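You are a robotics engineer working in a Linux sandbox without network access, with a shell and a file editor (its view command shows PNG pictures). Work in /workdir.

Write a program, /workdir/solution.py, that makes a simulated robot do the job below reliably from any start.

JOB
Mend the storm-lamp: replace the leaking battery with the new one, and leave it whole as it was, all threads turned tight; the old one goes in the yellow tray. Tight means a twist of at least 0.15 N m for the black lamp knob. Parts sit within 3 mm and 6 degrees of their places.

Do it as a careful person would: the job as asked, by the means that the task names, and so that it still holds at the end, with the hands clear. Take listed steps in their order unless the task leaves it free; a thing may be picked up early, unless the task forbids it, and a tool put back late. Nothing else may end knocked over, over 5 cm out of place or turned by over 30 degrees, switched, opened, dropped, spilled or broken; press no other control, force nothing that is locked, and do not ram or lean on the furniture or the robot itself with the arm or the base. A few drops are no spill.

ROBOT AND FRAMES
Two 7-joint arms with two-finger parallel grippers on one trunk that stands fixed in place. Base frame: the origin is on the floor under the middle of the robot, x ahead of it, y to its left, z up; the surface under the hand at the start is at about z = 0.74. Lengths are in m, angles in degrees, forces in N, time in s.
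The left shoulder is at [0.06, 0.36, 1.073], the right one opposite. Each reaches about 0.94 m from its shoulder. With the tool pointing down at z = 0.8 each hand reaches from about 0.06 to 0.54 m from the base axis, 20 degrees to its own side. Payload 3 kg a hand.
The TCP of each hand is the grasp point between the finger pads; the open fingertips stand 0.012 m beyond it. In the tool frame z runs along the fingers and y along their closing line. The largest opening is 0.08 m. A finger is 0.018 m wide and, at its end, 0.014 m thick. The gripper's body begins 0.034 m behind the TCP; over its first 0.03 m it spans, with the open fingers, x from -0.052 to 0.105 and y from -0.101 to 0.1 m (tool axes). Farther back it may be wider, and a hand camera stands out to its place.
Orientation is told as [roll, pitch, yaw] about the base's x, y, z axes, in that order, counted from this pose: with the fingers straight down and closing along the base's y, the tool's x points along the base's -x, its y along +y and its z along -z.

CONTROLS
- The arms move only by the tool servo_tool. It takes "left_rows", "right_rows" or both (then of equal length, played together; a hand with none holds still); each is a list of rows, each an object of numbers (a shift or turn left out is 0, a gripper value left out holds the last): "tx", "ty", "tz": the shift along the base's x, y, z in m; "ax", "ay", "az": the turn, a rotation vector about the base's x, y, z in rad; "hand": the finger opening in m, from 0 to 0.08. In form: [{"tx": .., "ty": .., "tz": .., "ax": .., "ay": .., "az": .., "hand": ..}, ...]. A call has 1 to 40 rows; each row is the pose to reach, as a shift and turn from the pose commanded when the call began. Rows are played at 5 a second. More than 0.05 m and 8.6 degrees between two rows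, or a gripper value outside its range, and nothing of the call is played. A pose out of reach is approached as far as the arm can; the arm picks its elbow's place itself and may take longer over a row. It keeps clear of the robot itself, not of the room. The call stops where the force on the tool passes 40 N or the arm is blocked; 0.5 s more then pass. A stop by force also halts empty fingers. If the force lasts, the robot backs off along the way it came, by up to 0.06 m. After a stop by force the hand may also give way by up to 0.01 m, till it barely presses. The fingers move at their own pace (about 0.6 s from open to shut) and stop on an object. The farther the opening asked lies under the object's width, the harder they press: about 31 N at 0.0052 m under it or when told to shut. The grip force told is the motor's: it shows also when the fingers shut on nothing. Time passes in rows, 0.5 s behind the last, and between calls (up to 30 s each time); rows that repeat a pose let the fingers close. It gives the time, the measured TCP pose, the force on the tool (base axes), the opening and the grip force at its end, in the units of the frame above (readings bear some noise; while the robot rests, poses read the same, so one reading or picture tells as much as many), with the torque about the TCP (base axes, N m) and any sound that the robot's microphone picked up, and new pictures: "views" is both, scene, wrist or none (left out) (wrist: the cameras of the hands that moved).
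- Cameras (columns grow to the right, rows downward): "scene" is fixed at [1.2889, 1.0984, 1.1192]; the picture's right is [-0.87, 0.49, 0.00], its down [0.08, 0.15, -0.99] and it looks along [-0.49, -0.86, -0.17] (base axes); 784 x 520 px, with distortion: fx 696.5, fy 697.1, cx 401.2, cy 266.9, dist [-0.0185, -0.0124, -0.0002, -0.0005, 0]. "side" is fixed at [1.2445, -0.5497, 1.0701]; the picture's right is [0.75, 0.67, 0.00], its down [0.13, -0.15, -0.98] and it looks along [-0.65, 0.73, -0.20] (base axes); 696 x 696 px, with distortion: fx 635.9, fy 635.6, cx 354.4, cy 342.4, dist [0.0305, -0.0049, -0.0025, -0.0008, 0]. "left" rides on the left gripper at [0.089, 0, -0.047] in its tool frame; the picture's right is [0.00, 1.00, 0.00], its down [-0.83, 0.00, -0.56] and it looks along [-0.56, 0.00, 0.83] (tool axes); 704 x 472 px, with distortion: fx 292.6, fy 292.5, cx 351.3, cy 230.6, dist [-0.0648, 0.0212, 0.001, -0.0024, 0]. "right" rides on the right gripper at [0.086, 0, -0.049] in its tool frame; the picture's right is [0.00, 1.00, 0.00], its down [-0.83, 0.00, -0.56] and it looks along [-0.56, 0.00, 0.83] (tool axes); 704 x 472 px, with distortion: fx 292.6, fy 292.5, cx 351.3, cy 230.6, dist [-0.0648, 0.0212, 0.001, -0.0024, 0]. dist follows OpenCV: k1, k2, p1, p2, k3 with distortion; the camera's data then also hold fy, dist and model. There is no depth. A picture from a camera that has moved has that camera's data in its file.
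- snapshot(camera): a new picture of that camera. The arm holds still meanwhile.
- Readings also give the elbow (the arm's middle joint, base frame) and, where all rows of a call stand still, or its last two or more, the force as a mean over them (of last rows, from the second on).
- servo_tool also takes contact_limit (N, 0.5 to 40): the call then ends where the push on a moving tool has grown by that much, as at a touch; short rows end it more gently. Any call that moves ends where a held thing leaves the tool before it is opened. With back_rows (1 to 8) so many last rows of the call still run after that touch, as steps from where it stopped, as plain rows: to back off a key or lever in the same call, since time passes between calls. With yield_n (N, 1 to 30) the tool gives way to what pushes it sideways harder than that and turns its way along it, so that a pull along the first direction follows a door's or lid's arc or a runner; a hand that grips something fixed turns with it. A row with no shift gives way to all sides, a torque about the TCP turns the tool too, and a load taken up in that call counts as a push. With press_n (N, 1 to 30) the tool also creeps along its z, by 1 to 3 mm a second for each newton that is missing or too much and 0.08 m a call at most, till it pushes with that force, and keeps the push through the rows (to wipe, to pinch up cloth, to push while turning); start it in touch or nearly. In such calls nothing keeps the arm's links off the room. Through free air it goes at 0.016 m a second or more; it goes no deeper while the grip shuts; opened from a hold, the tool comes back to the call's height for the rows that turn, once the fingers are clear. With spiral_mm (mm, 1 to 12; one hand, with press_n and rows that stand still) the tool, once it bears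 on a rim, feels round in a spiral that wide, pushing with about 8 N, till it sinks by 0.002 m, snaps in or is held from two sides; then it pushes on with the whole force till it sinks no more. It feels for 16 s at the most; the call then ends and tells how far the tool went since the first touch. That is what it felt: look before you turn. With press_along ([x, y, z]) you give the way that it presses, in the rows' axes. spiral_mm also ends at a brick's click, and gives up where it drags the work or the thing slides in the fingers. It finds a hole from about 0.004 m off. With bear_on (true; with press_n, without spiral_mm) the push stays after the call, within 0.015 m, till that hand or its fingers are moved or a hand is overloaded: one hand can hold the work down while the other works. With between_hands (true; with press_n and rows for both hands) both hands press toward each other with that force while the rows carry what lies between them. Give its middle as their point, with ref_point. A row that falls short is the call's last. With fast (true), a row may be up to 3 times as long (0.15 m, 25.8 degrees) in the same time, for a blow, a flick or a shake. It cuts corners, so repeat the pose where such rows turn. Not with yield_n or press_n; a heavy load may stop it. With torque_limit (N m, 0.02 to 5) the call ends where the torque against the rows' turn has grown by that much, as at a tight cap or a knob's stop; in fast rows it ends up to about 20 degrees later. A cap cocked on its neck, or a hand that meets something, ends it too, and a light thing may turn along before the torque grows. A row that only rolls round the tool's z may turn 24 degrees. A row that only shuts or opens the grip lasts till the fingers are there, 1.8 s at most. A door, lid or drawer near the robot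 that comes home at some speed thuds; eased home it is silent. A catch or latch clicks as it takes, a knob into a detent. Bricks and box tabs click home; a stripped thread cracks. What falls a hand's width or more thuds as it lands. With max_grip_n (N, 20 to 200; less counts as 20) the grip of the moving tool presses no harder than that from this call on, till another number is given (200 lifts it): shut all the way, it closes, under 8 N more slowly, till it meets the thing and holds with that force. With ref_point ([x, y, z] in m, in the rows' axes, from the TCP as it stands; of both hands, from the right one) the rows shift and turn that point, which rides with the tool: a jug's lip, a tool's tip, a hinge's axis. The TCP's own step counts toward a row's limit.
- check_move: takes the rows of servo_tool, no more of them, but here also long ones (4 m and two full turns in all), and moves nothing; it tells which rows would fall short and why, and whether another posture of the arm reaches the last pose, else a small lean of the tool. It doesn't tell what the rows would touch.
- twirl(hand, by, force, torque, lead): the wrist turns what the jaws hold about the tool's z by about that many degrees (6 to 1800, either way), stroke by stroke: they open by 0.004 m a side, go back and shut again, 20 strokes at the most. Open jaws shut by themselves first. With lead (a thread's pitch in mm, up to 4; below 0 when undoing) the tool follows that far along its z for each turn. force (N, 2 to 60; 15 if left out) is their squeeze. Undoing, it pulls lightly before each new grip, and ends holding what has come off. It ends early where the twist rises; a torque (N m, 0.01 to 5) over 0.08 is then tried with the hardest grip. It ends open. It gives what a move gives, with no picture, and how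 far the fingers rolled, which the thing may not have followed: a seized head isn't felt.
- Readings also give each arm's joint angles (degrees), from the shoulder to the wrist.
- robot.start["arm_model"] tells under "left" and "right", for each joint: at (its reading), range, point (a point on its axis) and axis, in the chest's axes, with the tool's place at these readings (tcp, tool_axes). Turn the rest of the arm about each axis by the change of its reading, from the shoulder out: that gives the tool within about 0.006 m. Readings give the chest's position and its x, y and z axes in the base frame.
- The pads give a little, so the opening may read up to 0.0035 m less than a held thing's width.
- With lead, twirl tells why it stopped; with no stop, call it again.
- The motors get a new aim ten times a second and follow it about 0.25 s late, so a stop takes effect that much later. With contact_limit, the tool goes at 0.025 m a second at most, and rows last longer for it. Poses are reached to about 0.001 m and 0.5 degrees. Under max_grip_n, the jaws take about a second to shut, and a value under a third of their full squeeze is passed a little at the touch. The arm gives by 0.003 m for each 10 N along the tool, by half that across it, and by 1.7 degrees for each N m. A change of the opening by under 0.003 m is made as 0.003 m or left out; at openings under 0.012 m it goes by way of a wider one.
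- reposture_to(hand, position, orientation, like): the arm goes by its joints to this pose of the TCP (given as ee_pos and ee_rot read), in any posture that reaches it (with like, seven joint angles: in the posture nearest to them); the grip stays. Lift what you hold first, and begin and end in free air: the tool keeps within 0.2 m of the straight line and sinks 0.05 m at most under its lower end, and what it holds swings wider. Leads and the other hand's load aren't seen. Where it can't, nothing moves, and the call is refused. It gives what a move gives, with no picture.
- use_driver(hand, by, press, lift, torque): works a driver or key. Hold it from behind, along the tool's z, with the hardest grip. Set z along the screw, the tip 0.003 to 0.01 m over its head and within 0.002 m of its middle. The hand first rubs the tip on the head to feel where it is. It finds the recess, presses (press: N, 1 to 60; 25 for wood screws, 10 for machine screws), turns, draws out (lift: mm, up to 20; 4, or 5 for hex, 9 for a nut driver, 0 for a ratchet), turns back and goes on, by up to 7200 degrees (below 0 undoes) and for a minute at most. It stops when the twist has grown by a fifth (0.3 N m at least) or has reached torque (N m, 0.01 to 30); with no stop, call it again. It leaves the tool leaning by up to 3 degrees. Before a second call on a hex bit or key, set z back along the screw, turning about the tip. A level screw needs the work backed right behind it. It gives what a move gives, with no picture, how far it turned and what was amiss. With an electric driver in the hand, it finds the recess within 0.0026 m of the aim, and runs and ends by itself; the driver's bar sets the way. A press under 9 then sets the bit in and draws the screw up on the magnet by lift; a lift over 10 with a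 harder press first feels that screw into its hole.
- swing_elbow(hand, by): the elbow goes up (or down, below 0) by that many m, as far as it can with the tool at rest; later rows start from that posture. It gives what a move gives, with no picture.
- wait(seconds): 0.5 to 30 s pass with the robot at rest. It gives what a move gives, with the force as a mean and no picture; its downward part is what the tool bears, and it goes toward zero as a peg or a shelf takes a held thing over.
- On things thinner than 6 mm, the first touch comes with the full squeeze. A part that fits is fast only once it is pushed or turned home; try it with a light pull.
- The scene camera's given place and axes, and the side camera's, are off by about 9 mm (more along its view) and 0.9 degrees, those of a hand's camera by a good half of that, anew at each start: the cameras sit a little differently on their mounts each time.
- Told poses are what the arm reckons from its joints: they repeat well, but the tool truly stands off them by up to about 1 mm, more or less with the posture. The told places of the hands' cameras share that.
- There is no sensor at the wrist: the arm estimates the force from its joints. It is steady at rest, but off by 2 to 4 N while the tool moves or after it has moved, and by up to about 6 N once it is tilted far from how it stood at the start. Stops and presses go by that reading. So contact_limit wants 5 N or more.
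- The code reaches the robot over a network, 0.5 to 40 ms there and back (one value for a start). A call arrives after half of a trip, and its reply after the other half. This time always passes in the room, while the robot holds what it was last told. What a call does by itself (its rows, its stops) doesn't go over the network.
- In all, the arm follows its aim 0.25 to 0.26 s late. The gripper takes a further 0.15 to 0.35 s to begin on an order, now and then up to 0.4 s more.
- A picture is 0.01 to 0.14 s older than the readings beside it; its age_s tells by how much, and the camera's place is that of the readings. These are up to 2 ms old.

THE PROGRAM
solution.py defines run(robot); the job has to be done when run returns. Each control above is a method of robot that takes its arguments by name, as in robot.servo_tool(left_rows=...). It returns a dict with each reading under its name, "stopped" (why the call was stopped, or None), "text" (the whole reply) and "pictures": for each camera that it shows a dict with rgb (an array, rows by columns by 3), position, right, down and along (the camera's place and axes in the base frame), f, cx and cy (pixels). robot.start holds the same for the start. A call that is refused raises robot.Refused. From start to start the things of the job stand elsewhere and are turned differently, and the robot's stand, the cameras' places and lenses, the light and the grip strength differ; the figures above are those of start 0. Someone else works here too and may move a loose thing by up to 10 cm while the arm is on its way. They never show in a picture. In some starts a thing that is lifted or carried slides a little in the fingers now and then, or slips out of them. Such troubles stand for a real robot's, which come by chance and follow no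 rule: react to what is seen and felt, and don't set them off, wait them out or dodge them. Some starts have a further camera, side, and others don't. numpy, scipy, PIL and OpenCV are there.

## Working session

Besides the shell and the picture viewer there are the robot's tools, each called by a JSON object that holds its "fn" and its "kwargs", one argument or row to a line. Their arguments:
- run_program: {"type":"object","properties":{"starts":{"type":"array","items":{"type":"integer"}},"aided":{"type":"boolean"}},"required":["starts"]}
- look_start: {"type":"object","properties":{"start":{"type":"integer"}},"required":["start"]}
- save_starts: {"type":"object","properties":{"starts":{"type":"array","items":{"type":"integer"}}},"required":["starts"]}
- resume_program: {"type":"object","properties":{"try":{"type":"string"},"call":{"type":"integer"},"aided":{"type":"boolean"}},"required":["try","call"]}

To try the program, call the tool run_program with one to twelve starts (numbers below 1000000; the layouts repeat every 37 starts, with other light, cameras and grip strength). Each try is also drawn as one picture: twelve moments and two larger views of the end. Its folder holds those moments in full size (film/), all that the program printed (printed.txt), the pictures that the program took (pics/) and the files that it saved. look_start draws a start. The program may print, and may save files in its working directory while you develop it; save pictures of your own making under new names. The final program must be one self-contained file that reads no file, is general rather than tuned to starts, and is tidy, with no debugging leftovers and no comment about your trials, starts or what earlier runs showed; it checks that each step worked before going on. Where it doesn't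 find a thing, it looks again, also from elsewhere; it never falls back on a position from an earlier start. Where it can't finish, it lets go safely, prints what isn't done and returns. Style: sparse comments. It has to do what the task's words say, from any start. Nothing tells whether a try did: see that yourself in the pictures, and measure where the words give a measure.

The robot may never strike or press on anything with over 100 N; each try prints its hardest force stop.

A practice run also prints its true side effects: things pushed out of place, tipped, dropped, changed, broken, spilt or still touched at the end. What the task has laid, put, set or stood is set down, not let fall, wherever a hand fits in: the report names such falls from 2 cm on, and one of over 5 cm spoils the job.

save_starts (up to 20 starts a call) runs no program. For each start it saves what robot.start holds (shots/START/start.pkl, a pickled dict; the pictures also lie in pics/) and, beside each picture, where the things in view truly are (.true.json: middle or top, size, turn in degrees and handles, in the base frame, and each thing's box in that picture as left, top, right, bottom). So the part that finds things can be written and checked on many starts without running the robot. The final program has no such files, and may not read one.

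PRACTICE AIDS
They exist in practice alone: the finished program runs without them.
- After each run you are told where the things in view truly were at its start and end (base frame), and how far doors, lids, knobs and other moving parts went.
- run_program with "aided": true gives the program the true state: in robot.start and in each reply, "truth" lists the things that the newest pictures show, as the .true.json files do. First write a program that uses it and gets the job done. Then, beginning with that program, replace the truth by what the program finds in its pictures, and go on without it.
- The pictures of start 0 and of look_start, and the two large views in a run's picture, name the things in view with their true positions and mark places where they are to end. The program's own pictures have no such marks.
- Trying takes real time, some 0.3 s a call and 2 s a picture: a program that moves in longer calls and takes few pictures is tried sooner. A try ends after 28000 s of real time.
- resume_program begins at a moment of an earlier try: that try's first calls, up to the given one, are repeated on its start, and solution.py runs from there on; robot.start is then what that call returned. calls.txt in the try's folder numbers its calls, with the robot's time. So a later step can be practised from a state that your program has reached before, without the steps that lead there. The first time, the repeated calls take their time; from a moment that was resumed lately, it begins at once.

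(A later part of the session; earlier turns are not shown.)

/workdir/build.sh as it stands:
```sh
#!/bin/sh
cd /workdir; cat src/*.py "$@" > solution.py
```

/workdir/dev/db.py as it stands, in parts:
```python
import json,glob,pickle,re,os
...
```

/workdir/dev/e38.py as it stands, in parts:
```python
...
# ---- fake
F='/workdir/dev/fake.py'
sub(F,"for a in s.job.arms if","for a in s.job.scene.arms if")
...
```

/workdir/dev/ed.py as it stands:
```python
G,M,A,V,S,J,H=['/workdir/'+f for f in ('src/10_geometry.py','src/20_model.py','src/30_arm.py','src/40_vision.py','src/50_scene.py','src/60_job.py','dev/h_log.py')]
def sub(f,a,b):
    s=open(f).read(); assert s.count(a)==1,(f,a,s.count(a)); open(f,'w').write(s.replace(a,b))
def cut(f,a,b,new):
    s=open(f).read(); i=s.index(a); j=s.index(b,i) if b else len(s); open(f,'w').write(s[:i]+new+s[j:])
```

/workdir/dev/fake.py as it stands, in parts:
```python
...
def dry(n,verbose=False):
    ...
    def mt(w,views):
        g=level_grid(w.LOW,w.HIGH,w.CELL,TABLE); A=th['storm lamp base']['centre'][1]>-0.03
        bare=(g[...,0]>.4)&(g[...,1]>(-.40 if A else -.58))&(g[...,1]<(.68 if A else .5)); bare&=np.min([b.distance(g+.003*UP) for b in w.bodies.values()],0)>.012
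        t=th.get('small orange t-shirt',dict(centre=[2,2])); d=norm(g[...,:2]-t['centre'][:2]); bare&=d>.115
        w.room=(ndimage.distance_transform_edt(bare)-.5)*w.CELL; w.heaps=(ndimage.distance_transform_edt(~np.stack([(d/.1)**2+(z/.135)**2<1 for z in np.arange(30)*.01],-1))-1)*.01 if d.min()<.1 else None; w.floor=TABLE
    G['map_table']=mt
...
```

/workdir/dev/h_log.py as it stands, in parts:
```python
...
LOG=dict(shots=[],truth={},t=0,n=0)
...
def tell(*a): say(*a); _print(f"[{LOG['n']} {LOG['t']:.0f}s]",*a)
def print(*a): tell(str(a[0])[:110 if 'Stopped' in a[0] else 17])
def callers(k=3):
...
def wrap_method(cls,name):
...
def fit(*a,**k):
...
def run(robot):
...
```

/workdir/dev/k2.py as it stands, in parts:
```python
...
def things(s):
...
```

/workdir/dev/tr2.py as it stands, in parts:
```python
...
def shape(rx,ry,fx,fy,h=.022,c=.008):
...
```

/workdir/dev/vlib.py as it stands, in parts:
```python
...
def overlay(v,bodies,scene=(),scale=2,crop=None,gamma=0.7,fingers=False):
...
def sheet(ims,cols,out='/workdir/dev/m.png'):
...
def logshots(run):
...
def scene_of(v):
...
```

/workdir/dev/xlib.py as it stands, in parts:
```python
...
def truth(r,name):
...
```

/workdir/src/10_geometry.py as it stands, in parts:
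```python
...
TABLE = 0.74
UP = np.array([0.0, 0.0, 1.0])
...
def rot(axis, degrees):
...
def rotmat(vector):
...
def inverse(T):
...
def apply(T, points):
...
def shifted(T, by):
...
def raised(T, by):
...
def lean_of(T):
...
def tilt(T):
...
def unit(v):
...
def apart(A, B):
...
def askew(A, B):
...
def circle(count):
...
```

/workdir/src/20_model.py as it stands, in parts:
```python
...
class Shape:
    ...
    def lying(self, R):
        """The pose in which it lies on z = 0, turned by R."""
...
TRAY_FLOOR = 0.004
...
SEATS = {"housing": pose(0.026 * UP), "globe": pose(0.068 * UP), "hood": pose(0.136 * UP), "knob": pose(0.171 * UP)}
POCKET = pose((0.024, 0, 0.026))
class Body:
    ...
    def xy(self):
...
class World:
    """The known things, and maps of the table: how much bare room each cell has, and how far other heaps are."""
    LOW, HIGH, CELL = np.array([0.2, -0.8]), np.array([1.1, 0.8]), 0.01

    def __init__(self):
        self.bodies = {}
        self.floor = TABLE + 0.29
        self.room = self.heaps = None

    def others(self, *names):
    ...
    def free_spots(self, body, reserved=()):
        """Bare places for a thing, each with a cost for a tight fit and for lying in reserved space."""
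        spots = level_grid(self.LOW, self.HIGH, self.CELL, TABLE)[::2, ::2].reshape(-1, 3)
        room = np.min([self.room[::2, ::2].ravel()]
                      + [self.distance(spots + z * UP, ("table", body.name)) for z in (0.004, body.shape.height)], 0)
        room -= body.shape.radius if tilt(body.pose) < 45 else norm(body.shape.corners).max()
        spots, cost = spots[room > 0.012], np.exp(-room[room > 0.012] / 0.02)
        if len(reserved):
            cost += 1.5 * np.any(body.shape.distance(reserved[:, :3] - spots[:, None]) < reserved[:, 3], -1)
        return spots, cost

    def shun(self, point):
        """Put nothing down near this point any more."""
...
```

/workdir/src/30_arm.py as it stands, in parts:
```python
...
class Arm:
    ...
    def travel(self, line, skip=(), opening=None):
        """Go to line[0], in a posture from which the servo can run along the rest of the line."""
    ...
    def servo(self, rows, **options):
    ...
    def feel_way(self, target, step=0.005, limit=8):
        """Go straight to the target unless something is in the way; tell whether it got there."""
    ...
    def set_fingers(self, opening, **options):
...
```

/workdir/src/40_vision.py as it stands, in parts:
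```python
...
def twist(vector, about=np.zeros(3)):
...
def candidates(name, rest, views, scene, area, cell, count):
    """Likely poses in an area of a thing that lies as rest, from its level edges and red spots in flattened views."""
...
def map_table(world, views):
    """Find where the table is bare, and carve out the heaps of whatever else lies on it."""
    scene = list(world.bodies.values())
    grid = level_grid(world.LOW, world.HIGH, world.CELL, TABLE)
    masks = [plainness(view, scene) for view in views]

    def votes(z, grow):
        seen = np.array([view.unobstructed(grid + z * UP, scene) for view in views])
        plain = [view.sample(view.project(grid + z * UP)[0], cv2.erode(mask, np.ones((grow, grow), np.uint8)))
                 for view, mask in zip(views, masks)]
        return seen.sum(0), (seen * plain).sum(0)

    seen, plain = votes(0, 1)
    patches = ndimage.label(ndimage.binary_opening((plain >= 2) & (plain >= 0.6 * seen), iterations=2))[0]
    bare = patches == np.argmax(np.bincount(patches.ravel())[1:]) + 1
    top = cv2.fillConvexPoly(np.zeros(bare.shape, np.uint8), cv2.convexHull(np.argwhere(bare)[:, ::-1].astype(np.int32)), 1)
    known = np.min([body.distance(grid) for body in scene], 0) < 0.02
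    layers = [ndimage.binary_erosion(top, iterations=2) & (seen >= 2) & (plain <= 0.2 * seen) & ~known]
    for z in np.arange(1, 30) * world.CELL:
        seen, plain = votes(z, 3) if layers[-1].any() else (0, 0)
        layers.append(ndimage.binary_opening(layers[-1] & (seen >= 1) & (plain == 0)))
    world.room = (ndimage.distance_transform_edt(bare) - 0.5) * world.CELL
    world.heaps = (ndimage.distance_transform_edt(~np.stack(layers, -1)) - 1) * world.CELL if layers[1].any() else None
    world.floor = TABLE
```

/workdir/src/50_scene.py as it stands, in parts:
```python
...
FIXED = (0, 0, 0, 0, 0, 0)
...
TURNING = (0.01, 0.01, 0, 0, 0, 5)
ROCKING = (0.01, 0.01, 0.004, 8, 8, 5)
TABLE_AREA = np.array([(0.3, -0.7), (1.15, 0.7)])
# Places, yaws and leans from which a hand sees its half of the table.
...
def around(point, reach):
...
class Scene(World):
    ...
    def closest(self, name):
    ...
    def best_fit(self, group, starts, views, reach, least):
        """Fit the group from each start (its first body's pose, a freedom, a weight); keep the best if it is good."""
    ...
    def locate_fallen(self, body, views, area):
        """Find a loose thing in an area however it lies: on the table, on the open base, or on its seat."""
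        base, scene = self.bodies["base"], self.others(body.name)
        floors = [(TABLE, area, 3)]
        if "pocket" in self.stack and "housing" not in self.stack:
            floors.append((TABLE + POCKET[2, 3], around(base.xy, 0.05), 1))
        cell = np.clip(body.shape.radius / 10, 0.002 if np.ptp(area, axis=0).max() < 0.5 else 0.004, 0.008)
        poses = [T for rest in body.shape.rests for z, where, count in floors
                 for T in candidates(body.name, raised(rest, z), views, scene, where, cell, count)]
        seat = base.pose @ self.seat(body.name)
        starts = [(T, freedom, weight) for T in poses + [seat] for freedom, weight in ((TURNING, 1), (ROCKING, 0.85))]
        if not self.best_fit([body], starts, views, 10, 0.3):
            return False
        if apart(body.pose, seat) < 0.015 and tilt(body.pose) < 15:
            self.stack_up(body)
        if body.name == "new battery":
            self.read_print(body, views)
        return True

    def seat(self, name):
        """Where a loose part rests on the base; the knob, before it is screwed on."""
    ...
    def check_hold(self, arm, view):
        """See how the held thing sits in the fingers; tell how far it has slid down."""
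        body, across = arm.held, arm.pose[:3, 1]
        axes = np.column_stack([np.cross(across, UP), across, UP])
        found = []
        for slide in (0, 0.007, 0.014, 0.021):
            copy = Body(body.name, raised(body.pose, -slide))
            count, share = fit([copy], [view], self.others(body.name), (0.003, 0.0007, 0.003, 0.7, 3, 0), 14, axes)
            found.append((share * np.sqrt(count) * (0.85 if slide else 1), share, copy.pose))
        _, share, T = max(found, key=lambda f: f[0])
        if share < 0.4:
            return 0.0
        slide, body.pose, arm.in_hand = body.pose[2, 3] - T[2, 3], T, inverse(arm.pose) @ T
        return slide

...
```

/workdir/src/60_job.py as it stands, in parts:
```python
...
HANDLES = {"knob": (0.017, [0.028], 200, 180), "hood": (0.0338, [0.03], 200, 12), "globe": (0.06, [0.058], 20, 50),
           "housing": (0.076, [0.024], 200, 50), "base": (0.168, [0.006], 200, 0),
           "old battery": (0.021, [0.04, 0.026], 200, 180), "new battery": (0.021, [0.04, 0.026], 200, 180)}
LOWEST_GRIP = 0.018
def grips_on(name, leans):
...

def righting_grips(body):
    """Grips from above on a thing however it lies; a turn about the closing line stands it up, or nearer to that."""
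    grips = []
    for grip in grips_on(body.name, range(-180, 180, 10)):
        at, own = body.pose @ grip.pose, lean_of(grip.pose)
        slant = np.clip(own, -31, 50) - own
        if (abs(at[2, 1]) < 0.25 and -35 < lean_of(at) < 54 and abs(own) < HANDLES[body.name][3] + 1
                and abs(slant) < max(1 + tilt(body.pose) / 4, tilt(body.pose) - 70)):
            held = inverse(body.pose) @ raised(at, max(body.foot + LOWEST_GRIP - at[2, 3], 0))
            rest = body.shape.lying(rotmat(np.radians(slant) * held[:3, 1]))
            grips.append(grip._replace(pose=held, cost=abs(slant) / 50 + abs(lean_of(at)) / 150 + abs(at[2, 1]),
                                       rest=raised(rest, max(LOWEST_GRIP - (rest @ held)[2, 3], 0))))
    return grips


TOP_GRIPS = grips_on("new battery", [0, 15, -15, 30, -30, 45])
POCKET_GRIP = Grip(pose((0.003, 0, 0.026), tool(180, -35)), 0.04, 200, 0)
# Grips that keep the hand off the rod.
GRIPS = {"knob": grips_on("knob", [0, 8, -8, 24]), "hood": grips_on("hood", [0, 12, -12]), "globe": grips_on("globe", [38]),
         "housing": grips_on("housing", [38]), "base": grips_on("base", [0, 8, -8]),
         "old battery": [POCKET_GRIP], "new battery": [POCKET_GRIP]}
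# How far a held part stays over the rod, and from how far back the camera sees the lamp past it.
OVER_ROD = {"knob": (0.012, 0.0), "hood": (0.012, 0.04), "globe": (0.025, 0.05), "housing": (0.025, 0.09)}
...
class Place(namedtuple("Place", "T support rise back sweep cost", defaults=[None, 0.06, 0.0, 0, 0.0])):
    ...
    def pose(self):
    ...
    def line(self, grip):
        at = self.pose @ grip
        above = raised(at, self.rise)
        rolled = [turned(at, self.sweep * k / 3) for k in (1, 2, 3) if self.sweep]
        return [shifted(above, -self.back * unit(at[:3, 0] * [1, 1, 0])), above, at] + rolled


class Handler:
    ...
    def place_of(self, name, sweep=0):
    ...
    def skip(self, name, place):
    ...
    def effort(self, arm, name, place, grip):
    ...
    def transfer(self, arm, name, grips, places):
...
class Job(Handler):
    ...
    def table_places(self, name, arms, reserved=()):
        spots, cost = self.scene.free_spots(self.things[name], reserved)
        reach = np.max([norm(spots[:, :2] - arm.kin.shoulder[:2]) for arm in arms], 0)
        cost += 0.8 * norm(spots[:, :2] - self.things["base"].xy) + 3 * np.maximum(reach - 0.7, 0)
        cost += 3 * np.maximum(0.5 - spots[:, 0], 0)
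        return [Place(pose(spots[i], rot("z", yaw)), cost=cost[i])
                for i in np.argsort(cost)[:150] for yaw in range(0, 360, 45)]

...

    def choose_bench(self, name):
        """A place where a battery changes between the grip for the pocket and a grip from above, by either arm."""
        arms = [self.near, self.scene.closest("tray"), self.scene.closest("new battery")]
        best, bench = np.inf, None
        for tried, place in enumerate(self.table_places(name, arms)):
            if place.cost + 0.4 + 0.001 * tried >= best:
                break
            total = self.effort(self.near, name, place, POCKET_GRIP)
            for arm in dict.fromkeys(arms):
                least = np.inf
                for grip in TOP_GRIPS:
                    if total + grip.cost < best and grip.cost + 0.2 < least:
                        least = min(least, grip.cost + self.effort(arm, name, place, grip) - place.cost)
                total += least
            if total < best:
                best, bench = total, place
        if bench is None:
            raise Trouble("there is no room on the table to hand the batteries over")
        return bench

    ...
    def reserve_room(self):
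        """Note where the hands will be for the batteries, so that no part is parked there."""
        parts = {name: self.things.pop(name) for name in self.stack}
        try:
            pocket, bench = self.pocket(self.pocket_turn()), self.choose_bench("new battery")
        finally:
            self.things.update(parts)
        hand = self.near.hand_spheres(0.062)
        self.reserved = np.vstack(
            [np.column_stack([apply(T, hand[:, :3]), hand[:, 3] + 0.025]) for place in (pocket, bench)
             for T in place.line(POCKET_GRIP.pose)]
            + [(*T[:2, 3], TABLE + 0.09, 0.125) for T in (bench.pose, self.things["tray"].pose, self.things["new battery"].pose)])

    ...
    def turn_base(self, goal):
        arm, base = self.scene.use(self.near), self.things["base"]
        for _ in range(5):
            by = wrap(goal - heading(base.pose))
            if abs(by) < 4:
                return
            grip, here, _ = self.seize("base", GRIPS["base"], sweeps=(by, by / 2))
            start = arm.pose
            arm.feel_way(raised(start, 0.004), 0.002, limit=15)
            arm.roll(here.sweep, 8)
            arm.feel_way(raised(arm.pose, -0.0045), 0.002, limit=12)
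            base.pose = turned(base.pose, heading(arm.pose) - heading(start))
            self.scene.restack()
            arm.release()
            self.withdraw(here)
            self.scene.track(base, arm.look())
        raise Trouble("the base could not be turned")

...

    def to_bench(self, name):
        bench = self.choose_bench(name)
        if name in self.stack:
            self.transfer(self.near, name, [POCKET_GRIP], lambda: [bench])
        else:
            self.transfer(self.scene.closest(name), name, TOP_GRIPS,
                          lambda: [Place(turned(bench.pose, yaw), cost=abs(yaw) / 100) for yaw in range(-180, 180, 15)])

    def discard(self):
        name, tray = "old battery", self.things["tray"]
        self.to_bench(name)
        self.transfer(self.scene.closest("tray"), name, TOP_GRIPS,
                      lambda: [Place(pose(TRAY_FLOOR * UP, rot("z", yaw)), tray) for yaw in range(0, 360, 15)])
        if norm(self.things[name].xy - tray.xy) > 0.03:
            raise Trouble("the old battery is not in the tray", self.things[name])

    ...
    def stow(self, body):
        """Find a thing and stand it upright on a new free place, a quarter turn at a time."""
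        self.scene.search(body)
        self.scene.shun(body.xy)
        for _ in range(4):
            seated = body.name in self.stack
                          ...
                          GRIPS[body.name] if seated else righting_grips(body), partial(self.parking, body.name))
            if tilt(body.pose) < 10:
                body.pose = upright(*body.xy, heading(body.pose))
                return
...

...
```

View /workdir/dev/m.png

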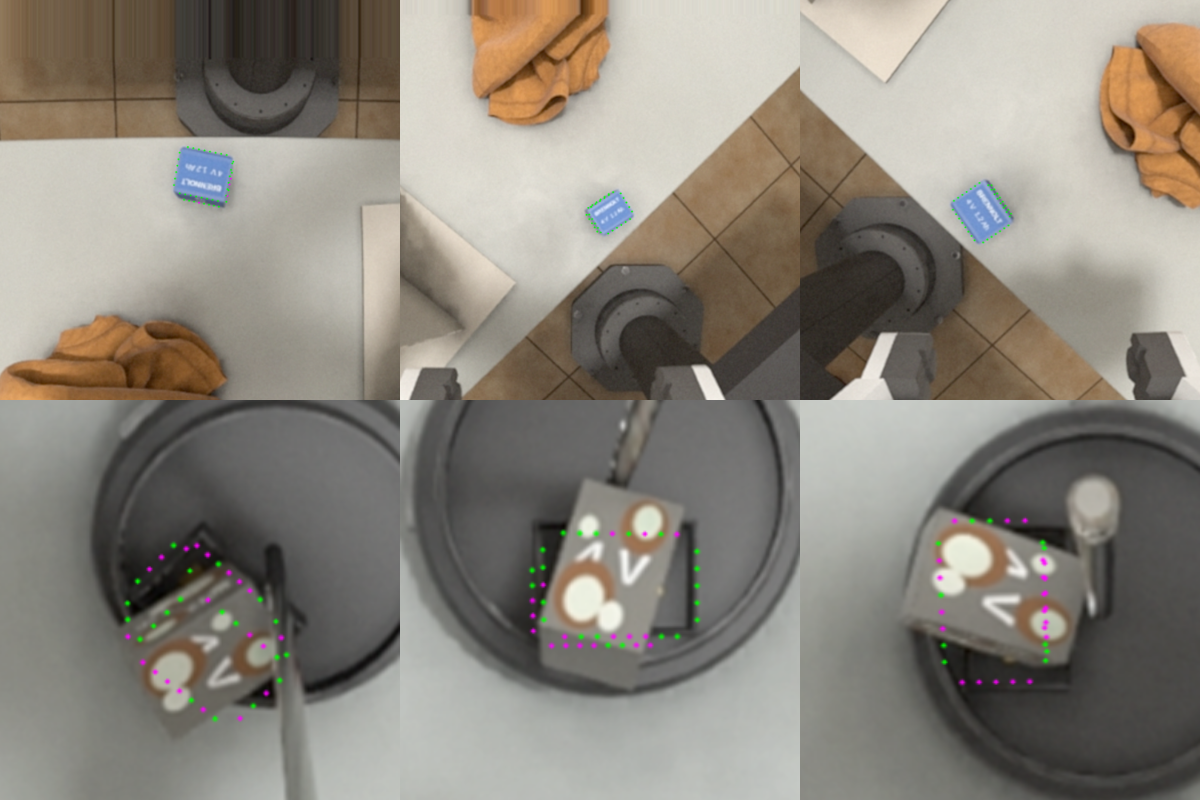

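```bash
cd /workdir && cat > dev/e40.py <<'E'
from ed import *
sub(S,'''            floors.append((TABLE + POCKET[2, 3], around(base.xy, 0.05), 1))
''','''            floors += [(TABLE + POCKET[2, 3] + z, around(base.xy, 0.06), 5) for z in (0.002, 0.009)]
''')
sub(S,'''        if not self.best_fit([body], starts, views, 10, 0.3):
            return False
''','''        if not self.best_fit([body], starts, views, 12, 0.3):
            return False
        middle = apply(body.pose, body.shape.height / 2 * UP)
        rocked = [twist(np.r_[0, 0, 0, 0.3 * axis], middle) @ body.pose for axis in circle(6)]
        self.best_fit([body], [(body.pose, FIXED, 1)] + [(T, ROCKING, 0.85) for T in rocked], views, 12, 0.3)
''')
sub(S,'if apart(body.pose, seat) < 0.015 and tilt(body.pose) < 15:','''if (apart(body.pose, seat) < 0.015 and tilt(body.pose) < 15 if body.name in SEATS
                else apart(body.pose, seat) < 0.004 and askew(body.pose, seat) < 8):''')
sub(S,'(0, 0.007, 0.014, 0.021)','(0, 0.007, 0.014, 0.021, 0.028)')
sub(M,'self.room = self.heaps = None','self.room = self.inland = self.heaps = None')
sub(M,'''    """The known things, and maps of the table: how much bare room each cell has, and how far other heaps are."""''',
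 '''    """The known things, and maps of the table: each cell's bare room, and its distance from the edge and from heaps."""''')
sub(M,'''        """Bare places for a thing, each with a cost for a tight fit and for lying in reserved space."""''',
'''        """Bare places for a thing, each with a cost for a tight fit, for a near edge and for lying in reserved space."""''')
sub(M,'''        spots, cost = spots[room > 0.012], np.exp(-room[room > 0.012] / 0.02)
''','''        cost = np.exp(-room / 0.02) + np.exp(-self.inland[::2, ::2].ravel() / 0.07)
        spots, cost = spots[room > 0.012], cost[room > 0.012]
''')
sub(V,'''    world.heaps = ''','''    world.inland = ndimage.distance_transform_edt(top) * world.CELL
    world.heaps = ''')
sub(J,'''        cost += 3 * np.maximum(0.5 - spots[:, 0], 0)
''','')
cut(J,'def righting_grips','TOP_GRIPS =','''def righting_grips(body):
    """Grips from above on a thing however it lies.

    A turn about the closing line stands it up, or nearer to that; failing that, it is moved as it lies.
    """
    grips, tipped = [], tilt(body.pose)
    for grip in grips_on(body.name, range(-180, 180, 10)):
        at, own = body.pose @ grip.pose, lean_of(grip.pose)
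        if abs(at[2, 1]) > 0.45 or not -50 < lean_of(at) < 54 or abs(own) > HANDLES[body.name][3] + 1:
            continue
        held = inverse(body.pose) @ raised(at, max(body.foot + LOWEST_GRIP - at[2, 3], 0))
        slant = np.clip(own, -31, 50) - own
        if abs(slant) < max(23, tipped - 70):
            rest, cost = body.shape.lying(rotmat(np.radians(slant) * held[:3, 1])), abs(slant) / 50
        else:
            rest, cost = body.shape.lying(body.pose[:3, :3]), 3
        grips.append(grip._replace(pose=held, cost=cost + abs(lean_of(at)) / 150 + abs(at[2, 1]),
                                   rest=raised(rest, max(LOWEST_GRIP - (rest @ held)[2, 3], 0))))
    return grips


''')
sub(J,'''        above = raised(at, self.rise)
''','''        above = shifted(at, self.rise * unit(UP - at[2, 1] * at[:3, 1]))
''')
sub(J,'''    def choose_bench(self, name):
        """A place where a battery changes between the grip for the pocket and a grip from above, by either arm."""
        arms = [self.near, self.scene.closest("tray"), self.scene.closest("new battery")]
''','''    def choose_bench(self, name, *ends):
        """A place where a battery changes between the grip for the pocket and a grip from above, to or from the ends."""
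        arms = [self.near, *map(self.scene.closest, ends)]
''')
sub(J,'self.choose_bench("new battery")','self.choose_bench("new battery", "new battery", "tray")')
sub(J,'''    def to_bench(self, name):
        bench = self.choose_bench(name)
''','''    def to_bench(self, name, *ends):
        bench = self.choose_bench(name, name, *ends)
''')
sub(J,'''        self.to_bench(name)
        self.transfer(self.scene.closest("tray")''','''        self.to_bench(name, "tray")
        self.transfer(self.scene.closest("tray")''')
cut(J,'        self.scene.shun(body.xy)\n        for _ in range(4)','            if tilt(body.pose) < 10','''        for _ in range(5):
            name, here = body.name, self.place_of(body.name)
            grips = GRIPS[name] if name in self.stack else righting_grips(body)
            arm = min(self.scene.arms, key=lambda arm: 0.5 * (arm is not self.near) + min(
                (grip.cost + self.effort(arm, name, here, grip) for grip in grips), default=np.inf))
            self.scene.shun(body.xy)
            self.transfer(arm, name, grips, partial(self.parking, name))
''')
F='/workdir/dev/fake.py'
sub(F,"w.room=(ndimage","w.inland=ndimage.distance_transform_edt((g[...,0]>.4)&(g[...,1]>(-.40 if A else -.58))&(g[...,1]<(.68 if A else .5)))*.01; w.room=(ndimage")
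E
(cd dev && python e40.py); cat > dev/fl.py <<'E'
"""fl.py run name last_shot [n]: locate_fallen on logged views"""
from vlib import *
def fl(run,name,last,n=3,show=True):
    g=logshots(run); V=[g(i) for i in range(last-n+1,last+1)]; s=scene_of(V[-1]); s.stack.pop(name,None); b=s.bodies[name]; t=[v.truth[name] for v in V if name in v.truth][-1]
    G=vars(sys.modules['vlib']); f0=G['fit']; L=[]
    def f(bs,*a,**k): q=f0(bs,*a,**k); L.append((round(float(q[0])),round(float(q[1]),2),round(float(tilt(bs[0].pose))))); return q
    G['fit']=f; t0=time.time(); ok=s.locate_fallen(b,V,around(b.xy,.2)); G['fit']=f0
    print(run,name,ok,(apply(b.pose,t['size'][2]/2*UP)-t['centre'])*1000,'tilt %.0f/%d'%(tilt(b.pose),t['tilt']),name in s.stack,sorted(L,key=lambda f:-f[0]*f[1])[:5],len(L),'%.1fs'%(time.time()-t0))
    return [overlay(v,[b],s.others(name),3,300) for v in V],s,b
if __name__=='__main__': sheet(fl(sys.argv[1],sys.argv[2],*map(int,sys.argv[3:]))[0],3)
E
python dev/fl.py 036_start56 'new battery' 66; python dev/fl.py 036_start62 'old battery' 46
```

```text
036_start56 new battery True [0.45 1.03 0.  ] tilt 90/90 False [(112, 0.98, 91), (112, 0.97, 91), (110, 0.96, 90), (109, 0.96, 90), (104, 0.99, 80)] 27 1.8s
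036_start62 old battery True [-13.22  -4.08   3.  ] tilt 0/18 False [(56, 0.51, 0), (55, 0.5, 0), (53, 0.51, 13), (49, 0.55, 8), (54, 0.48, 90)] 87 3.9s
```

```bash
cd /workdir && cat > dev/fl2.py <<'E'
from fl import *
g=logshots('036_start62'); V=[g(i) for i in (44,45,46)]; s=scene_of(V[-1]); t=V[-1].truth['old battery']; print(t, s.bodies['base'].xy, V[-1].truth['base'])
mid=pose(.017*UP); res=[]
for ax in circle(8):
    b=Body('old battery',pose(t['centre'],rotmat(np.radians(18)*ax)@rot('z',t['yaw']))@inverse(mid)); q=fit([b],V,s.others('old battery'),ROCKING,6); res.append((q[0]*q[1],q,b)); print(np.round(q,2),tilt(b.pose).round(),(apply(b.pose,.017*UP)-t['centre'])*1000)
b=max(res,key=lambda r:r[0])[2]
sheet([overlay(v,[b],s.others('old battery'),4,400) for v in V],3)
E
cd dev && python fl2.py
```

```text
{'name': 'leaking battery', 'centre': [0.827, 0.232, 0.789], 'size': [0.026, 0.04, 0.034], 'yaw': -151.0, 'tilt': 18, 'foot_top_z': [0.765, 0.812]} [0.85 0.21] {'name': 'storm lamp base', 'centre': [0.846, 0.21, 0.831], 'size': [0.118, 0.118, 0.182], 'yaw': 135.0, 'tilt': 0, 'foot_top_z': [0.74, 0.922]}
[64.08  0.65] 18.0 [ 1.96 -0.37 -2.46]
[83.9   0.89] 18.0 [ 1.68 -0.52 -0.46]
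[81.69  0.89] 17.0 [ 1.64 -0.59 -0.53]
[65.66  0.64] 14.0 [ 1.69 -0.25  1.02]
[66.44  0.64] 15.0 [ 1.75 -0.31  0.37]
[52.19  0.48] 20.0 [ 1.63 -0.54  0.46]
[54.96  0.49] 16.0 [ 2.48  0.25 -0.29]
[67.15  0.55] 19.0 [ 0.48 -1.64  3.22]
```

View /workdir/dev/m.png

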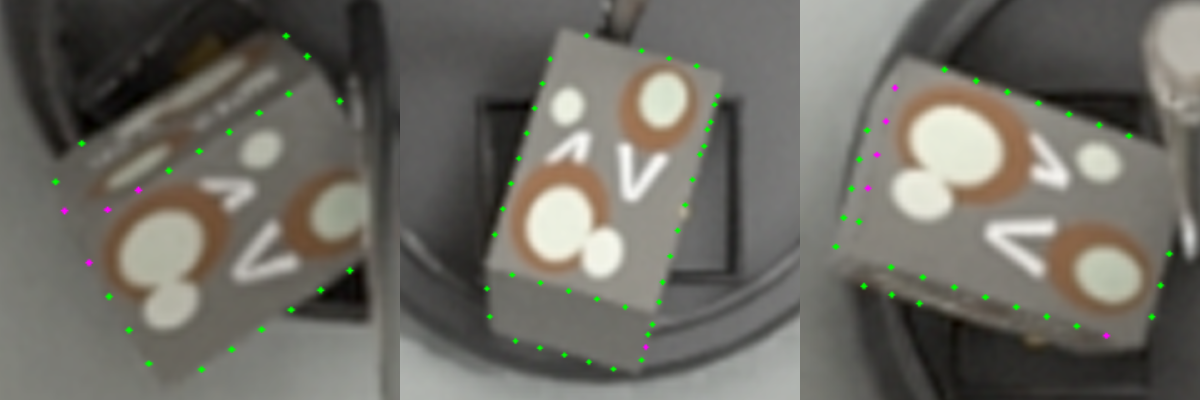

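```bash
cd /workdir && cat > dev/e41.py <<'E'
from ed import *
cut(S,'        base, scene = self.bodies["base"], self.others(body.name)','        seat = base.pose @ self.seat','''        base, floors = self.bodies["base"], [(TABLE, area, self.others(body.name))]
        if "pocket" in self.stack and "housing" not in self.stack:
            floors += [(TABLE + POCKET[2, 3] + z, around(base.xy, 0.05), []) for z in (0.002, 0.009)]
        floors += [(TABLE + z, around(other.xy, 0.05), []) for other in self.others() for name, z in LOW_FLOORS
                   if other.name == name and np.all((other.xy > area[0]) & (other.xy < area[1]))]
        cell = np.clip(body.shape.radius / 10, 0.002 if np.ptp(area, axis=0).max() < 0.5 else 0.004, 0.008)
        poses = [T for rest in body.shape.rests for z, where, scene in floors
                 for T in candidates(body.name, raised(rest, z), views, scene, where, cell, 3)]
''')
sub(S,'however it lies: on the table, on the open base, or on its seat.','however it lies: on the table, on something low, or on its seat.')
sub(S,'TABLE_AREA = np','LOW_FLOORS = (("board", 0.008), ("tray", TRAY_FLOOR))\nTABLE_AREA = np')
E
(cd dev && python e41.py); python dev/fl.py 036_start62 'old battery' 46; grep -n "def locate_fallen" -A26 src/50_scene.py
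```

```text
036_start62 old battery True [ 1.71 -0.56 -0.12] tilt 17/18 False [(84, 0.9, 17), (77, 0.81, 16), (72, 0.73, 13), (64, 0.77, 8), (60, 0.81, 93)] 63 2.9s
95:    def locate_fallen(self, body, views, area):
96-        """Find a loose thing in an area however it lies: on the table, on something low, or on its seat."""
97-        base, floors = self.bodies["base"], [(TABLE, area, self.others(body.name))]
98-        if "pocket" in self.stack and "housing" not in self.stack:
99-            floors += [(TABLE + POCKET[2, 3] + z, around(base.xy, 0.05), []) for z in (0.002, 0.009)]
100-        floors += [(TABLE + z, around(other.xy, 0.05), []) for other in self.others() for name, z in LOW_FLOORS
101-                   if other.name == name and np.all((other.xy > area[0]) & (other.xy < area[1]))]
102-        cell = np.clip(body.shape.radius / 10, 0.002 if np.ptp(area, axis=0).max() < 0.5 else 0.004, 0.008)
103-        poses = [T for rest in body.shape.rests for z, where, scene in floors
104-                 for T in candidates(body.name, raised(rest, z), views, scene, where, cell, 3)]
105-        seat = base.pose @ self.seat(body.name)
106-        starts = [(T, freedom, weight) for T in poses + [seat] for freedom, weight in ((TURNING, 1), (ROCKING, 0.85))]
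107-        if not self.best_fit([body], starts, views, 12, 0.3):
108-            return False
109-        middle = apply(body.pose, body.shape.height / 2 * UP)
110-        rocked = [twist(np.r_[0, 0, 0, 0.3 * axis], middle) @ body.pose for axis in circle(6)]
111-        self.best_fit([body], [(body.pose, FIXED, 1)] + [(T, ROCKING, 0.85) for T in rocked], views, 12, 0.3)
112-        if (apart(body.pose, seat) < 0.015 and tilt(body.pose) < 15 if body.name in SEATS
113-                else apart(body.pose, seat) < 0.004 and askew(body.pose, seat) < 8):
114-            self.stack_up(body)
115-        if body.name == "new battery":
116-            self.read_print(body, views)
117-        return True
118-
119-    def seat(self, name):
120-        """Where a loose part rests on the base; the knob, before it is screwed on."""
121-        if name in SEATS:
```

```bash
cd /workdir && cat > dev/e42.py <<'E'
from ed import *
cut(S,'        base, floors = self.bodies["base"], [(TABLE','        if not self.best_fit([body], starts, views, 12','''        floors = [(0, area, self.others(body.name))]
        floors += [(z, around(self.bodies[name].xy, 0.05), []) for name, z in LOW_FLOORS
                   if name in self.bodies and np.all((self.bodies[name].xy > area[0]) & (self.bodies[name].xy < area[1]))]
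        cell = np.clip(body.shape.radius / 10, 0.002 if np.ptp(area, axis=0).max() < 0.5 else 0.004, 0.008)
        seat = self.bodies["base"].pose @ self.seat(body.name)
        poses = [(T, 1) for rest in body.shape.rests for z, where, scene in floors
                 for T in candidates(body.name, raised(rest, TABLE + z), views, scene, where, cell, 3)] + [(seat, 1.15)]
        starts = [start for T, weight in poses for start in ((T, TURNING, weight), (T, ROCKING, 0.85 * weight))]
''')
sub(S,'LOW_FLOORS = (("board", 0.008), ("tray", TRAY_FLOOR))','LOW_FLOORS = (("base", 0.028), ("base", 0.035), ("board", 0.008), ("tray", TRAY_FLOOR))')
sub(S,'''        if (apart(body.pose, seat) < 0.015 and tilt(body.pose) < 15 if body.name in SEATS
                else apart(body.pose, seat) < 0.004 and askew(body.pose, seat) < 8):
''','''        shift, angle = (0.02, 20) if body.name in SEATS else (0.004, 8)
        if apart(body.pose, seat) < shift and askew(body.pose, seat) < angle:
''')
sub(J,'''    grips, tipped = [], tilt(body.pose)
''','''    grips, tipped = [], tilt(body.pose)
    lowest = body.foot + (LOWEST_GRIP if body.foot < TABLE + 0.012 else 0.027)
''')
sub(J,'max(body.foot + LOWEST_GRIP - at[2, 3], 0))','max(lowest - at[2, 3], 0))')
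E
(cd dev && python e42.py); python dev/fl.py 036_start62 'old battery' 46
cat > dev/x_stress.py <<'E'

# induced drops: each transfer loses its thing once, somewhere on the lift or over the place
STRESS=dict(done=set(),rng=None)
def let_slip(a):
    r=STRESS['rng']; v=r.normal(0,.0015,2)
    a.servo([{'tx':float(v[0]*i),'ty':float(v[1]*i),'hand':min(a.opening+.004,.08)} for i in (1,2)]); tell('drop',a.held.name,'z %.3f'%(a.held.foot-TABLE)); a.set_fingers(0)
def due(j,phase):
    if STRESS['rng'] is None: STRESS['rng']=np.random.default_rng(int(1e4*abs(j.things['base'].xy[1]))+SEED)
    key=(LOG['title'],phase)
    if 'stow' in callers(8) or 'free_hand' in callers(8) or key in STRESS['done']: return False
    if STRESS['rng'].random()>(.6 if phase=='lift' else .25)*RATE: return False
    STRESS['done'].add(key); return True
@wrap_method(Handler,'withdraw')
def x_withdraw(old,j,p):
    a=j.scene.arm
    if a.held and 'lift' in callers(3) and due(j,'lift'):
        a.feel_way(raised(a.pose,p.rise*STRESS['rng'].uniform(.3,1)),limit=12); let_slip(a)
    old(j,p)
@wrap_method(Handler,'lower')
def x_lower(old,j,p):
    a=j.scene.arm
    if due(j,'over'):
        a.travel(p.line(inverse(a.in_hand)),j.skip(a.held.name,p)); let_slip(a)
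    old(j,p)
SEED,RATE,TRIES=0,1,6
E
./build.sh dev/h_log.py dev/x_stress.py; python -c "import solution"
```

```text
036_start62 old battery True [ 1.71 -0.56 -0.12] tilt 17/18 False [(84, 0.9, 17), (77, 0.81, 16), (72, 0.73, 13), (64, 0.77, 8), (60, 0.81, 93)] 63 2.8s
```

```bash
cd /workdir && cat > dev/e43.py <<'E'
from ed import *
sub(S,'and askew(body.pose, seat) < angle:','and tilt(body.pose) < angle:')
E
(cd dev && python e43.py); cat >> dev/x_stress.py <<'E'
_tell=tell; tell=say
def print(*a): _tell(str(a[0])[:110 if 'Stopped' in a[0] else 17])
E
cat > dev/ev.sh <<'E'
#!/bin/sh
# ev.sh run...: the notable events of runs
for r in "$@"; do echo "-- $r"; grep -E "drop |TROUBLE|fallen|Stopped|LEANT|REFUSED|Error|whole" /workdir/runs/$r/log.txt | grep -v "slipped out\|^    " | sed 's/TROUBLE [^:]*:/!!/; s/  */ /g; s/cpu [0-9]*//; s/ [0-9]*s\]/]/; s/yaw [-0-9]* //' | cut -c1-130; done
E
chmod +x dev/ev.sh; ./build.sh dev/h_log.py dev/x_stress.py; python -c "import solution"
```

```text
(no output)
```

{"fn": "run_program", "kwargs": {
  "starts": [38,41,43,44,47,49],
  "aided": true
}}

```text
start 38: the program ran to its end; ended at 934 s after 578 calls; force stops 0; side effects: none; picture: runs/037_start38/film.png
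truly, at the start (base frame, m): storm lamp base middle [0.765, 0.169, 0.831], turned 157.0 degrees; new battery middle [0.724, 0.32, 0.757], turned 49.0 degrees; red lamp housing middle [0.765, 0.169, 0.816], turned 157.0 degrees; frosted lamp globe middle [0.765, 0.169, 0.845], turned 157.0 degrees; red lamp hood middle [0.765, 0.169, 0.893], turned 157.0 degrees; black lamp knob middle [0.765, 0.169, 0.923], turned 157.0 degrees; scrap top [0.765, -0.222, 0.744], turned 80.0 degrees; small orange t-shirt middle [0.588, -0.296, 0.773], its own corners (two of the hem, then the upper outer ends) [[0.653, -0.29, 0.741], [0.605, -0.294, 0.741], [0.555, -0.196, 0.741], [0.642, -0.369, 0.741]], the middle of its top edge [0.508, -0.283, 0.742], 19% lying open; storm lamp leaflet middle [0.546, 0.057, 0.873], turned 85.0 degrees; yellow tray middle [0.765, -0.222, 0.751], turned 80.0 degrees; battery board middle [0.854, 0.379, 0.744], turned 102.0 degrees
truly, at the end (base frame, m): storm lamp base middle [0.766, 0.167, 0.831], turned 72.0 degrees; new battery middle [0.783, 0.0, 0.757], turned 91.0 degrees; red lamp housing middle [0.52, 0.36, 0.79], turned 72.0 degrees; frosted lamp globe middle [0.54, 0.481, 0.777], turned 159.0 degrees; red lamp hood middle [0.7, 0.48, 0.757], turned 157.0 degrees; black lamp knob middle [0.62, 0.38, 0.752], turned 111.0 degrees; leaking battery middle [0.764, -0.222, 0.761], turned -86.0 degrees; scrap top [0.765, -0.222, 0.744], turned 80.0 degrees
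[578 934s] Stopped because the new battery does not go into its place. Not done: putting the new battery in, turning the

start 41: the program ran to its end; ended at 213 s after 131 calls; force stops 0; side effects: none; picture: runs/037_start41/film.png
truly, at the start (base frame, m): storm lamp base middle [0.689, 0.227, 0.831], turned 95.0 degrees; new battery middle [0.737, 0.442, 0.762], turned 113.0 degrees; red lamp housing middle [0.689, 0.227, 0.816], turned 95.0 degrees; frosted lamp globe middle [0.689, 0.227, 0.845], turned 95.0 degrees; red lamp hood middle [0.689, 0.227, 0.893], turned 95.0 degrees; black lamp knob middle [0.689, 0.227, 0.923], turned 95.0 degrees; scrap top [0.768, -0.141, 0.744], turned 110.0 degrees; small orange t-shirt middle [0.588, -0.246, 0.773], its own corners (two of the hem, then the upper outer ends) [[0.653, -0.24, 0.741], [0.605, -0.244, 0.741], [0.555, -0.146, 0.741], [0.642, -0.319, 0.741]], the middle of its top edge [0.508, -0.233, 0.742], 19% lying open; storm lamp leaflet middle [0.5, 0.189, 0.873], turned 88.0 degrees; yellow tray middle [0.768, -0.141, 0.751], turned 110.0 degrees
truly, at the end (base frame, m): storm lamp base middle [0.69, 0.228, 0.831], turned 97.0 degrees; new battery middle [0.737, 0.442, 0.762], turned 113.0 degrees; red lamp housing middle [0.689, 0.228, 0.816], turned 97.0 degrees; frosted lamp globe middle [0.689, 0.228, 0.845], turned 97.0 degrees; red lamp hood middle [0.689, 0.228, 0.893], turned 97.0 degrees; black lamp knob middle [0.69, 0.228, 0.929], turned 7.0 degrees; scrap top [0.768, -0.141, 0.744], turned 110.0 degrees
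[131 213s] Stopped because there is no room for the knob. Not done: taking the knob off, taking the hood off, taking the

start 43: the program ran to its end; ended at 1378 s after 862 calls; force stops 0; side effects: none; picture: runs/037_start43/film.png
truly, at the start (base frame, m): storm lamp base middle [0.759, 0.147, 0.831], turned 111.0 degrees; new battery middle [0.861, 0.323, 0.757], turned 74.0 degrees; red lamp housing middle [0.759, 0.147, 0.816], turned 111.0 degrees; frosted lamp globe middle [0.759, 0.147, 0.845], turned 111.0 degrees; red lamp hood middle [0.759, 0.147, 0.893], turned 111.0 degrees; black lamp knob middle [0.759, 0.147, 0.923], turned 111.0 degrees; scrap top [0.812, -0.148, 0.744], turned 103.0 degrees; storm lamp leaflet middle [0.552, 0.157, 0.873], turned 85.0 degrees; small orange t-shirt middle [0.588, -0.246, 0.773], its own corners (two of the hem, then the upper outer ends) [[0.653, -0.24, 0.741], [0.605, -0.244, 0.741], [0.555, -0.146, 0.741], [0.642, -0.319, 0.741]], the middle of its top edge [0.508, -0.233, 0.742], 19% lying open; yellow tray middle [0.812, -0.148, 0.751], turned 103.0 degrees
truly, at the end (base frame, m): storm lamp base middle [0.759, 0.148, 0.831], turned 107.0 degrees; new battery middle [0.752, 0.172, 0.783], turned 107.0 degrees; red lamp housing middle [0.759, 0.149, 0.816], turned 114.0 degrees; frosted lamp globe middle [0.759, 0.149, 0.845], turned 6.0 degrees; red lamp hood middle [0.759, 0.149, 0.893], turned 110.0 degrees; black lamp knob middle [0.759, 0.148, 0.923], turned -8.0 degrees; leaking battery middle [0.807, -0.15, 0.761], turned -137.0 degrees; scrap top [0.812, -0.148, 0.744], turned 103.0 degrees
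[856 1378s] The lamp is whole

start 44: the program ran to its end; ended at 1344 s after 782 calls; force stops 0; side effects: none; picture: runs/037_start44/film.png
truly, at the start (base frame, m): storm lamp base middle [0.691, -0.135, 0.831], turned -57.0 degrees; new battery middle [0.818, -0.344, 0.757], turned 2.0 degrees; red lamp housing middle [0.691, -0.135, 0.816], turned -57.0 degrees; frosted lamp globe middle [0.691, -0.135, 0.845], turned -57.0 degrees; red lamp hood middle [0.691, -0.135, 0.893], turned -57.0 degrees; black lamp knob middle [0.691, -0.135, 0.923], turned -57.0 degrees; scrap top [0.759, 0.115, 0.744], turned -100.0 degrees; yellow tray middle [0.759, 0.115, 0.751], turned -100.0 degrees
truly, at the end (base frame, m): storm lamp base middle [0.691, -0.134, 0.831], turned -56.0 degrees; new battery middle [0.705, -0.154, 0.783], turned -56.0 degrees; red lamp housing middle [0.584, -0.379, 0.778], turned 117.0 degrees; frosted lamp globe middle [0.551, -0.541, 0.777], turned -136.0 degrees; red lamp hood middle [0.522, -0.16, 0.757], turned -57.0 degrees; black lamp knob middle [0.595, -0.284, 0.752], turned 84.0 degrees; leaking battery middle [0.759, 0.114, 0.761], turned 139.0 degrees; scrap top [0.759, 0.115, 0.744], turned -100.0 degrees
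[782 1344s] Stopped because the left arm can't move the housing where it has to go. Not done: putting the housing back, pu

start 47: the program ran to its end; ended at 770 s after 461 calls; force stops 0; side effects: none; picture: runs/037_start47/film.png
truly, at the start (base frame, m): storm lamp base middle [0.757, -0.124, 0.831], turned -65.0 degrees; new battery middle [0.81, -0.359, 0.761], turned 25.0 degrees; red lamp housing middle [0.757, -0.124, 0.816], turned -65.0 degrees; frosted lamp globe middle [0.757, -0.124, 0.845], turned -65.0 degrees; red lamp hood middle [0.757, -0.124, 0.893], turned -65.0 degrees; black lamp knob middle [0.757, -0.124, 0.923], turned -65.0 degrees; scrap top [0.76, 0.178, 0.744], turned -124.0 degrees; battery board middle [0.781, -0.433, 0.744], turned -107.0 degrees; yellow tray middle [0.76, 0.178, 0.751], turned -124.0 degrees
truly, at the end (base frame, m): storm lamp base middle [0.756, -0.12, 0.831], turned 178.0 degrees; new battery middle [0.82, -0.332, 0.753], turned 114.0 degrees; red lamp housing middle [0.62, -0.56, 0.79], turned -62.0 degrees; frosted lamp globe middle [0.641, -0.381, 0.777], turned -62.0 degrees; red lamp hood middle [0.6, -0.241, 0.757], turned -68.0 degrees; black lamp knob middle [0.742, -0.259, 0.752], turned -155.0 degrees; leaking battery middle [0.759, 0.178, 0.761], turned 117.0 degrees; scrap top [0.76, 0.178, 0.744], turned -124.0 degrees
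[461 770s] Stopped because the left arm can't move the new battery where it has to go. Not done: putting the new battery

start 49: the program ran to its end; ended at 626 s after 355 calls; force stops 0; side effects: none; picture: runs/037_start49/film.png
truly, at the start (base frame, m): storm lamp base middle [0.817, 0.128, 0.831], turned 52.0 degrees; new battery middle [0.874, 0.292, 0.757], turned 132.0 degrees; red lamp housing middle [0.817, 0.128, 0.816], turned 52.0 degrees; frosted lamp globe middle [0.817, 0.128, 0.845], turned 52.0 degrees; red lamp hood middle [0.817, 0.128, 0.893], turned 52.0 degrees; black lamp knob middle [0.817, 0.128, 0.923], turned 52.0 degrees; scrap top [0.801, -0.144, 0.744], turned 84.0 degrees; small orange t-shirt middle [0.588, -0.246, 0.773], its own corners (two of the hem, then the upper outer ends) [[0.653, -0.24, 0.741], [0.605, -0.244, 0.741], [0.555, -0.146, 0.741], [0.642, -0.319, 0.741]], the middle of its top edge [0.508, -0.233, 0.742], 19% lying open; storm lamp leaflet middle [0.539, 0.152, 0.873], turned 105.0 degrees; yellow tray middle [0.801, -0.144, 0.751], turned 84.0 degrees; battery board middle [0.776, 0.369, 0.744], turned 100.0 degrees
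truly, at the end (base frame, m): storm lamp base middle [0.818, 0.125, 0.831], turned 125.0 degrees; new battery middle [0.874, 0.292, 0.757], turned 132.0 degrees; red lamp housing middle [0.76, 0.559, 0.79], turned 55.0 degrees; frosted lamp globe middle [0.74, 0.041, 0.777], turned 101.0 degrees; red lamp hood middle [0.619, 0.5, 0.757], turned 51.0 degrees; black lamp knob middle [0.659, 0.36, 0.752], turned 27.0 degrees; leaking battery middle [0.777, 0.184, 0.757], turned 125.0 degrees; scrap top [0.801, -0.144, 0.744], turned 84.0 degrees
[355 626s] Stopped because there is no room for the old battery. Not done: putting the old battery in the tray, putting t
```

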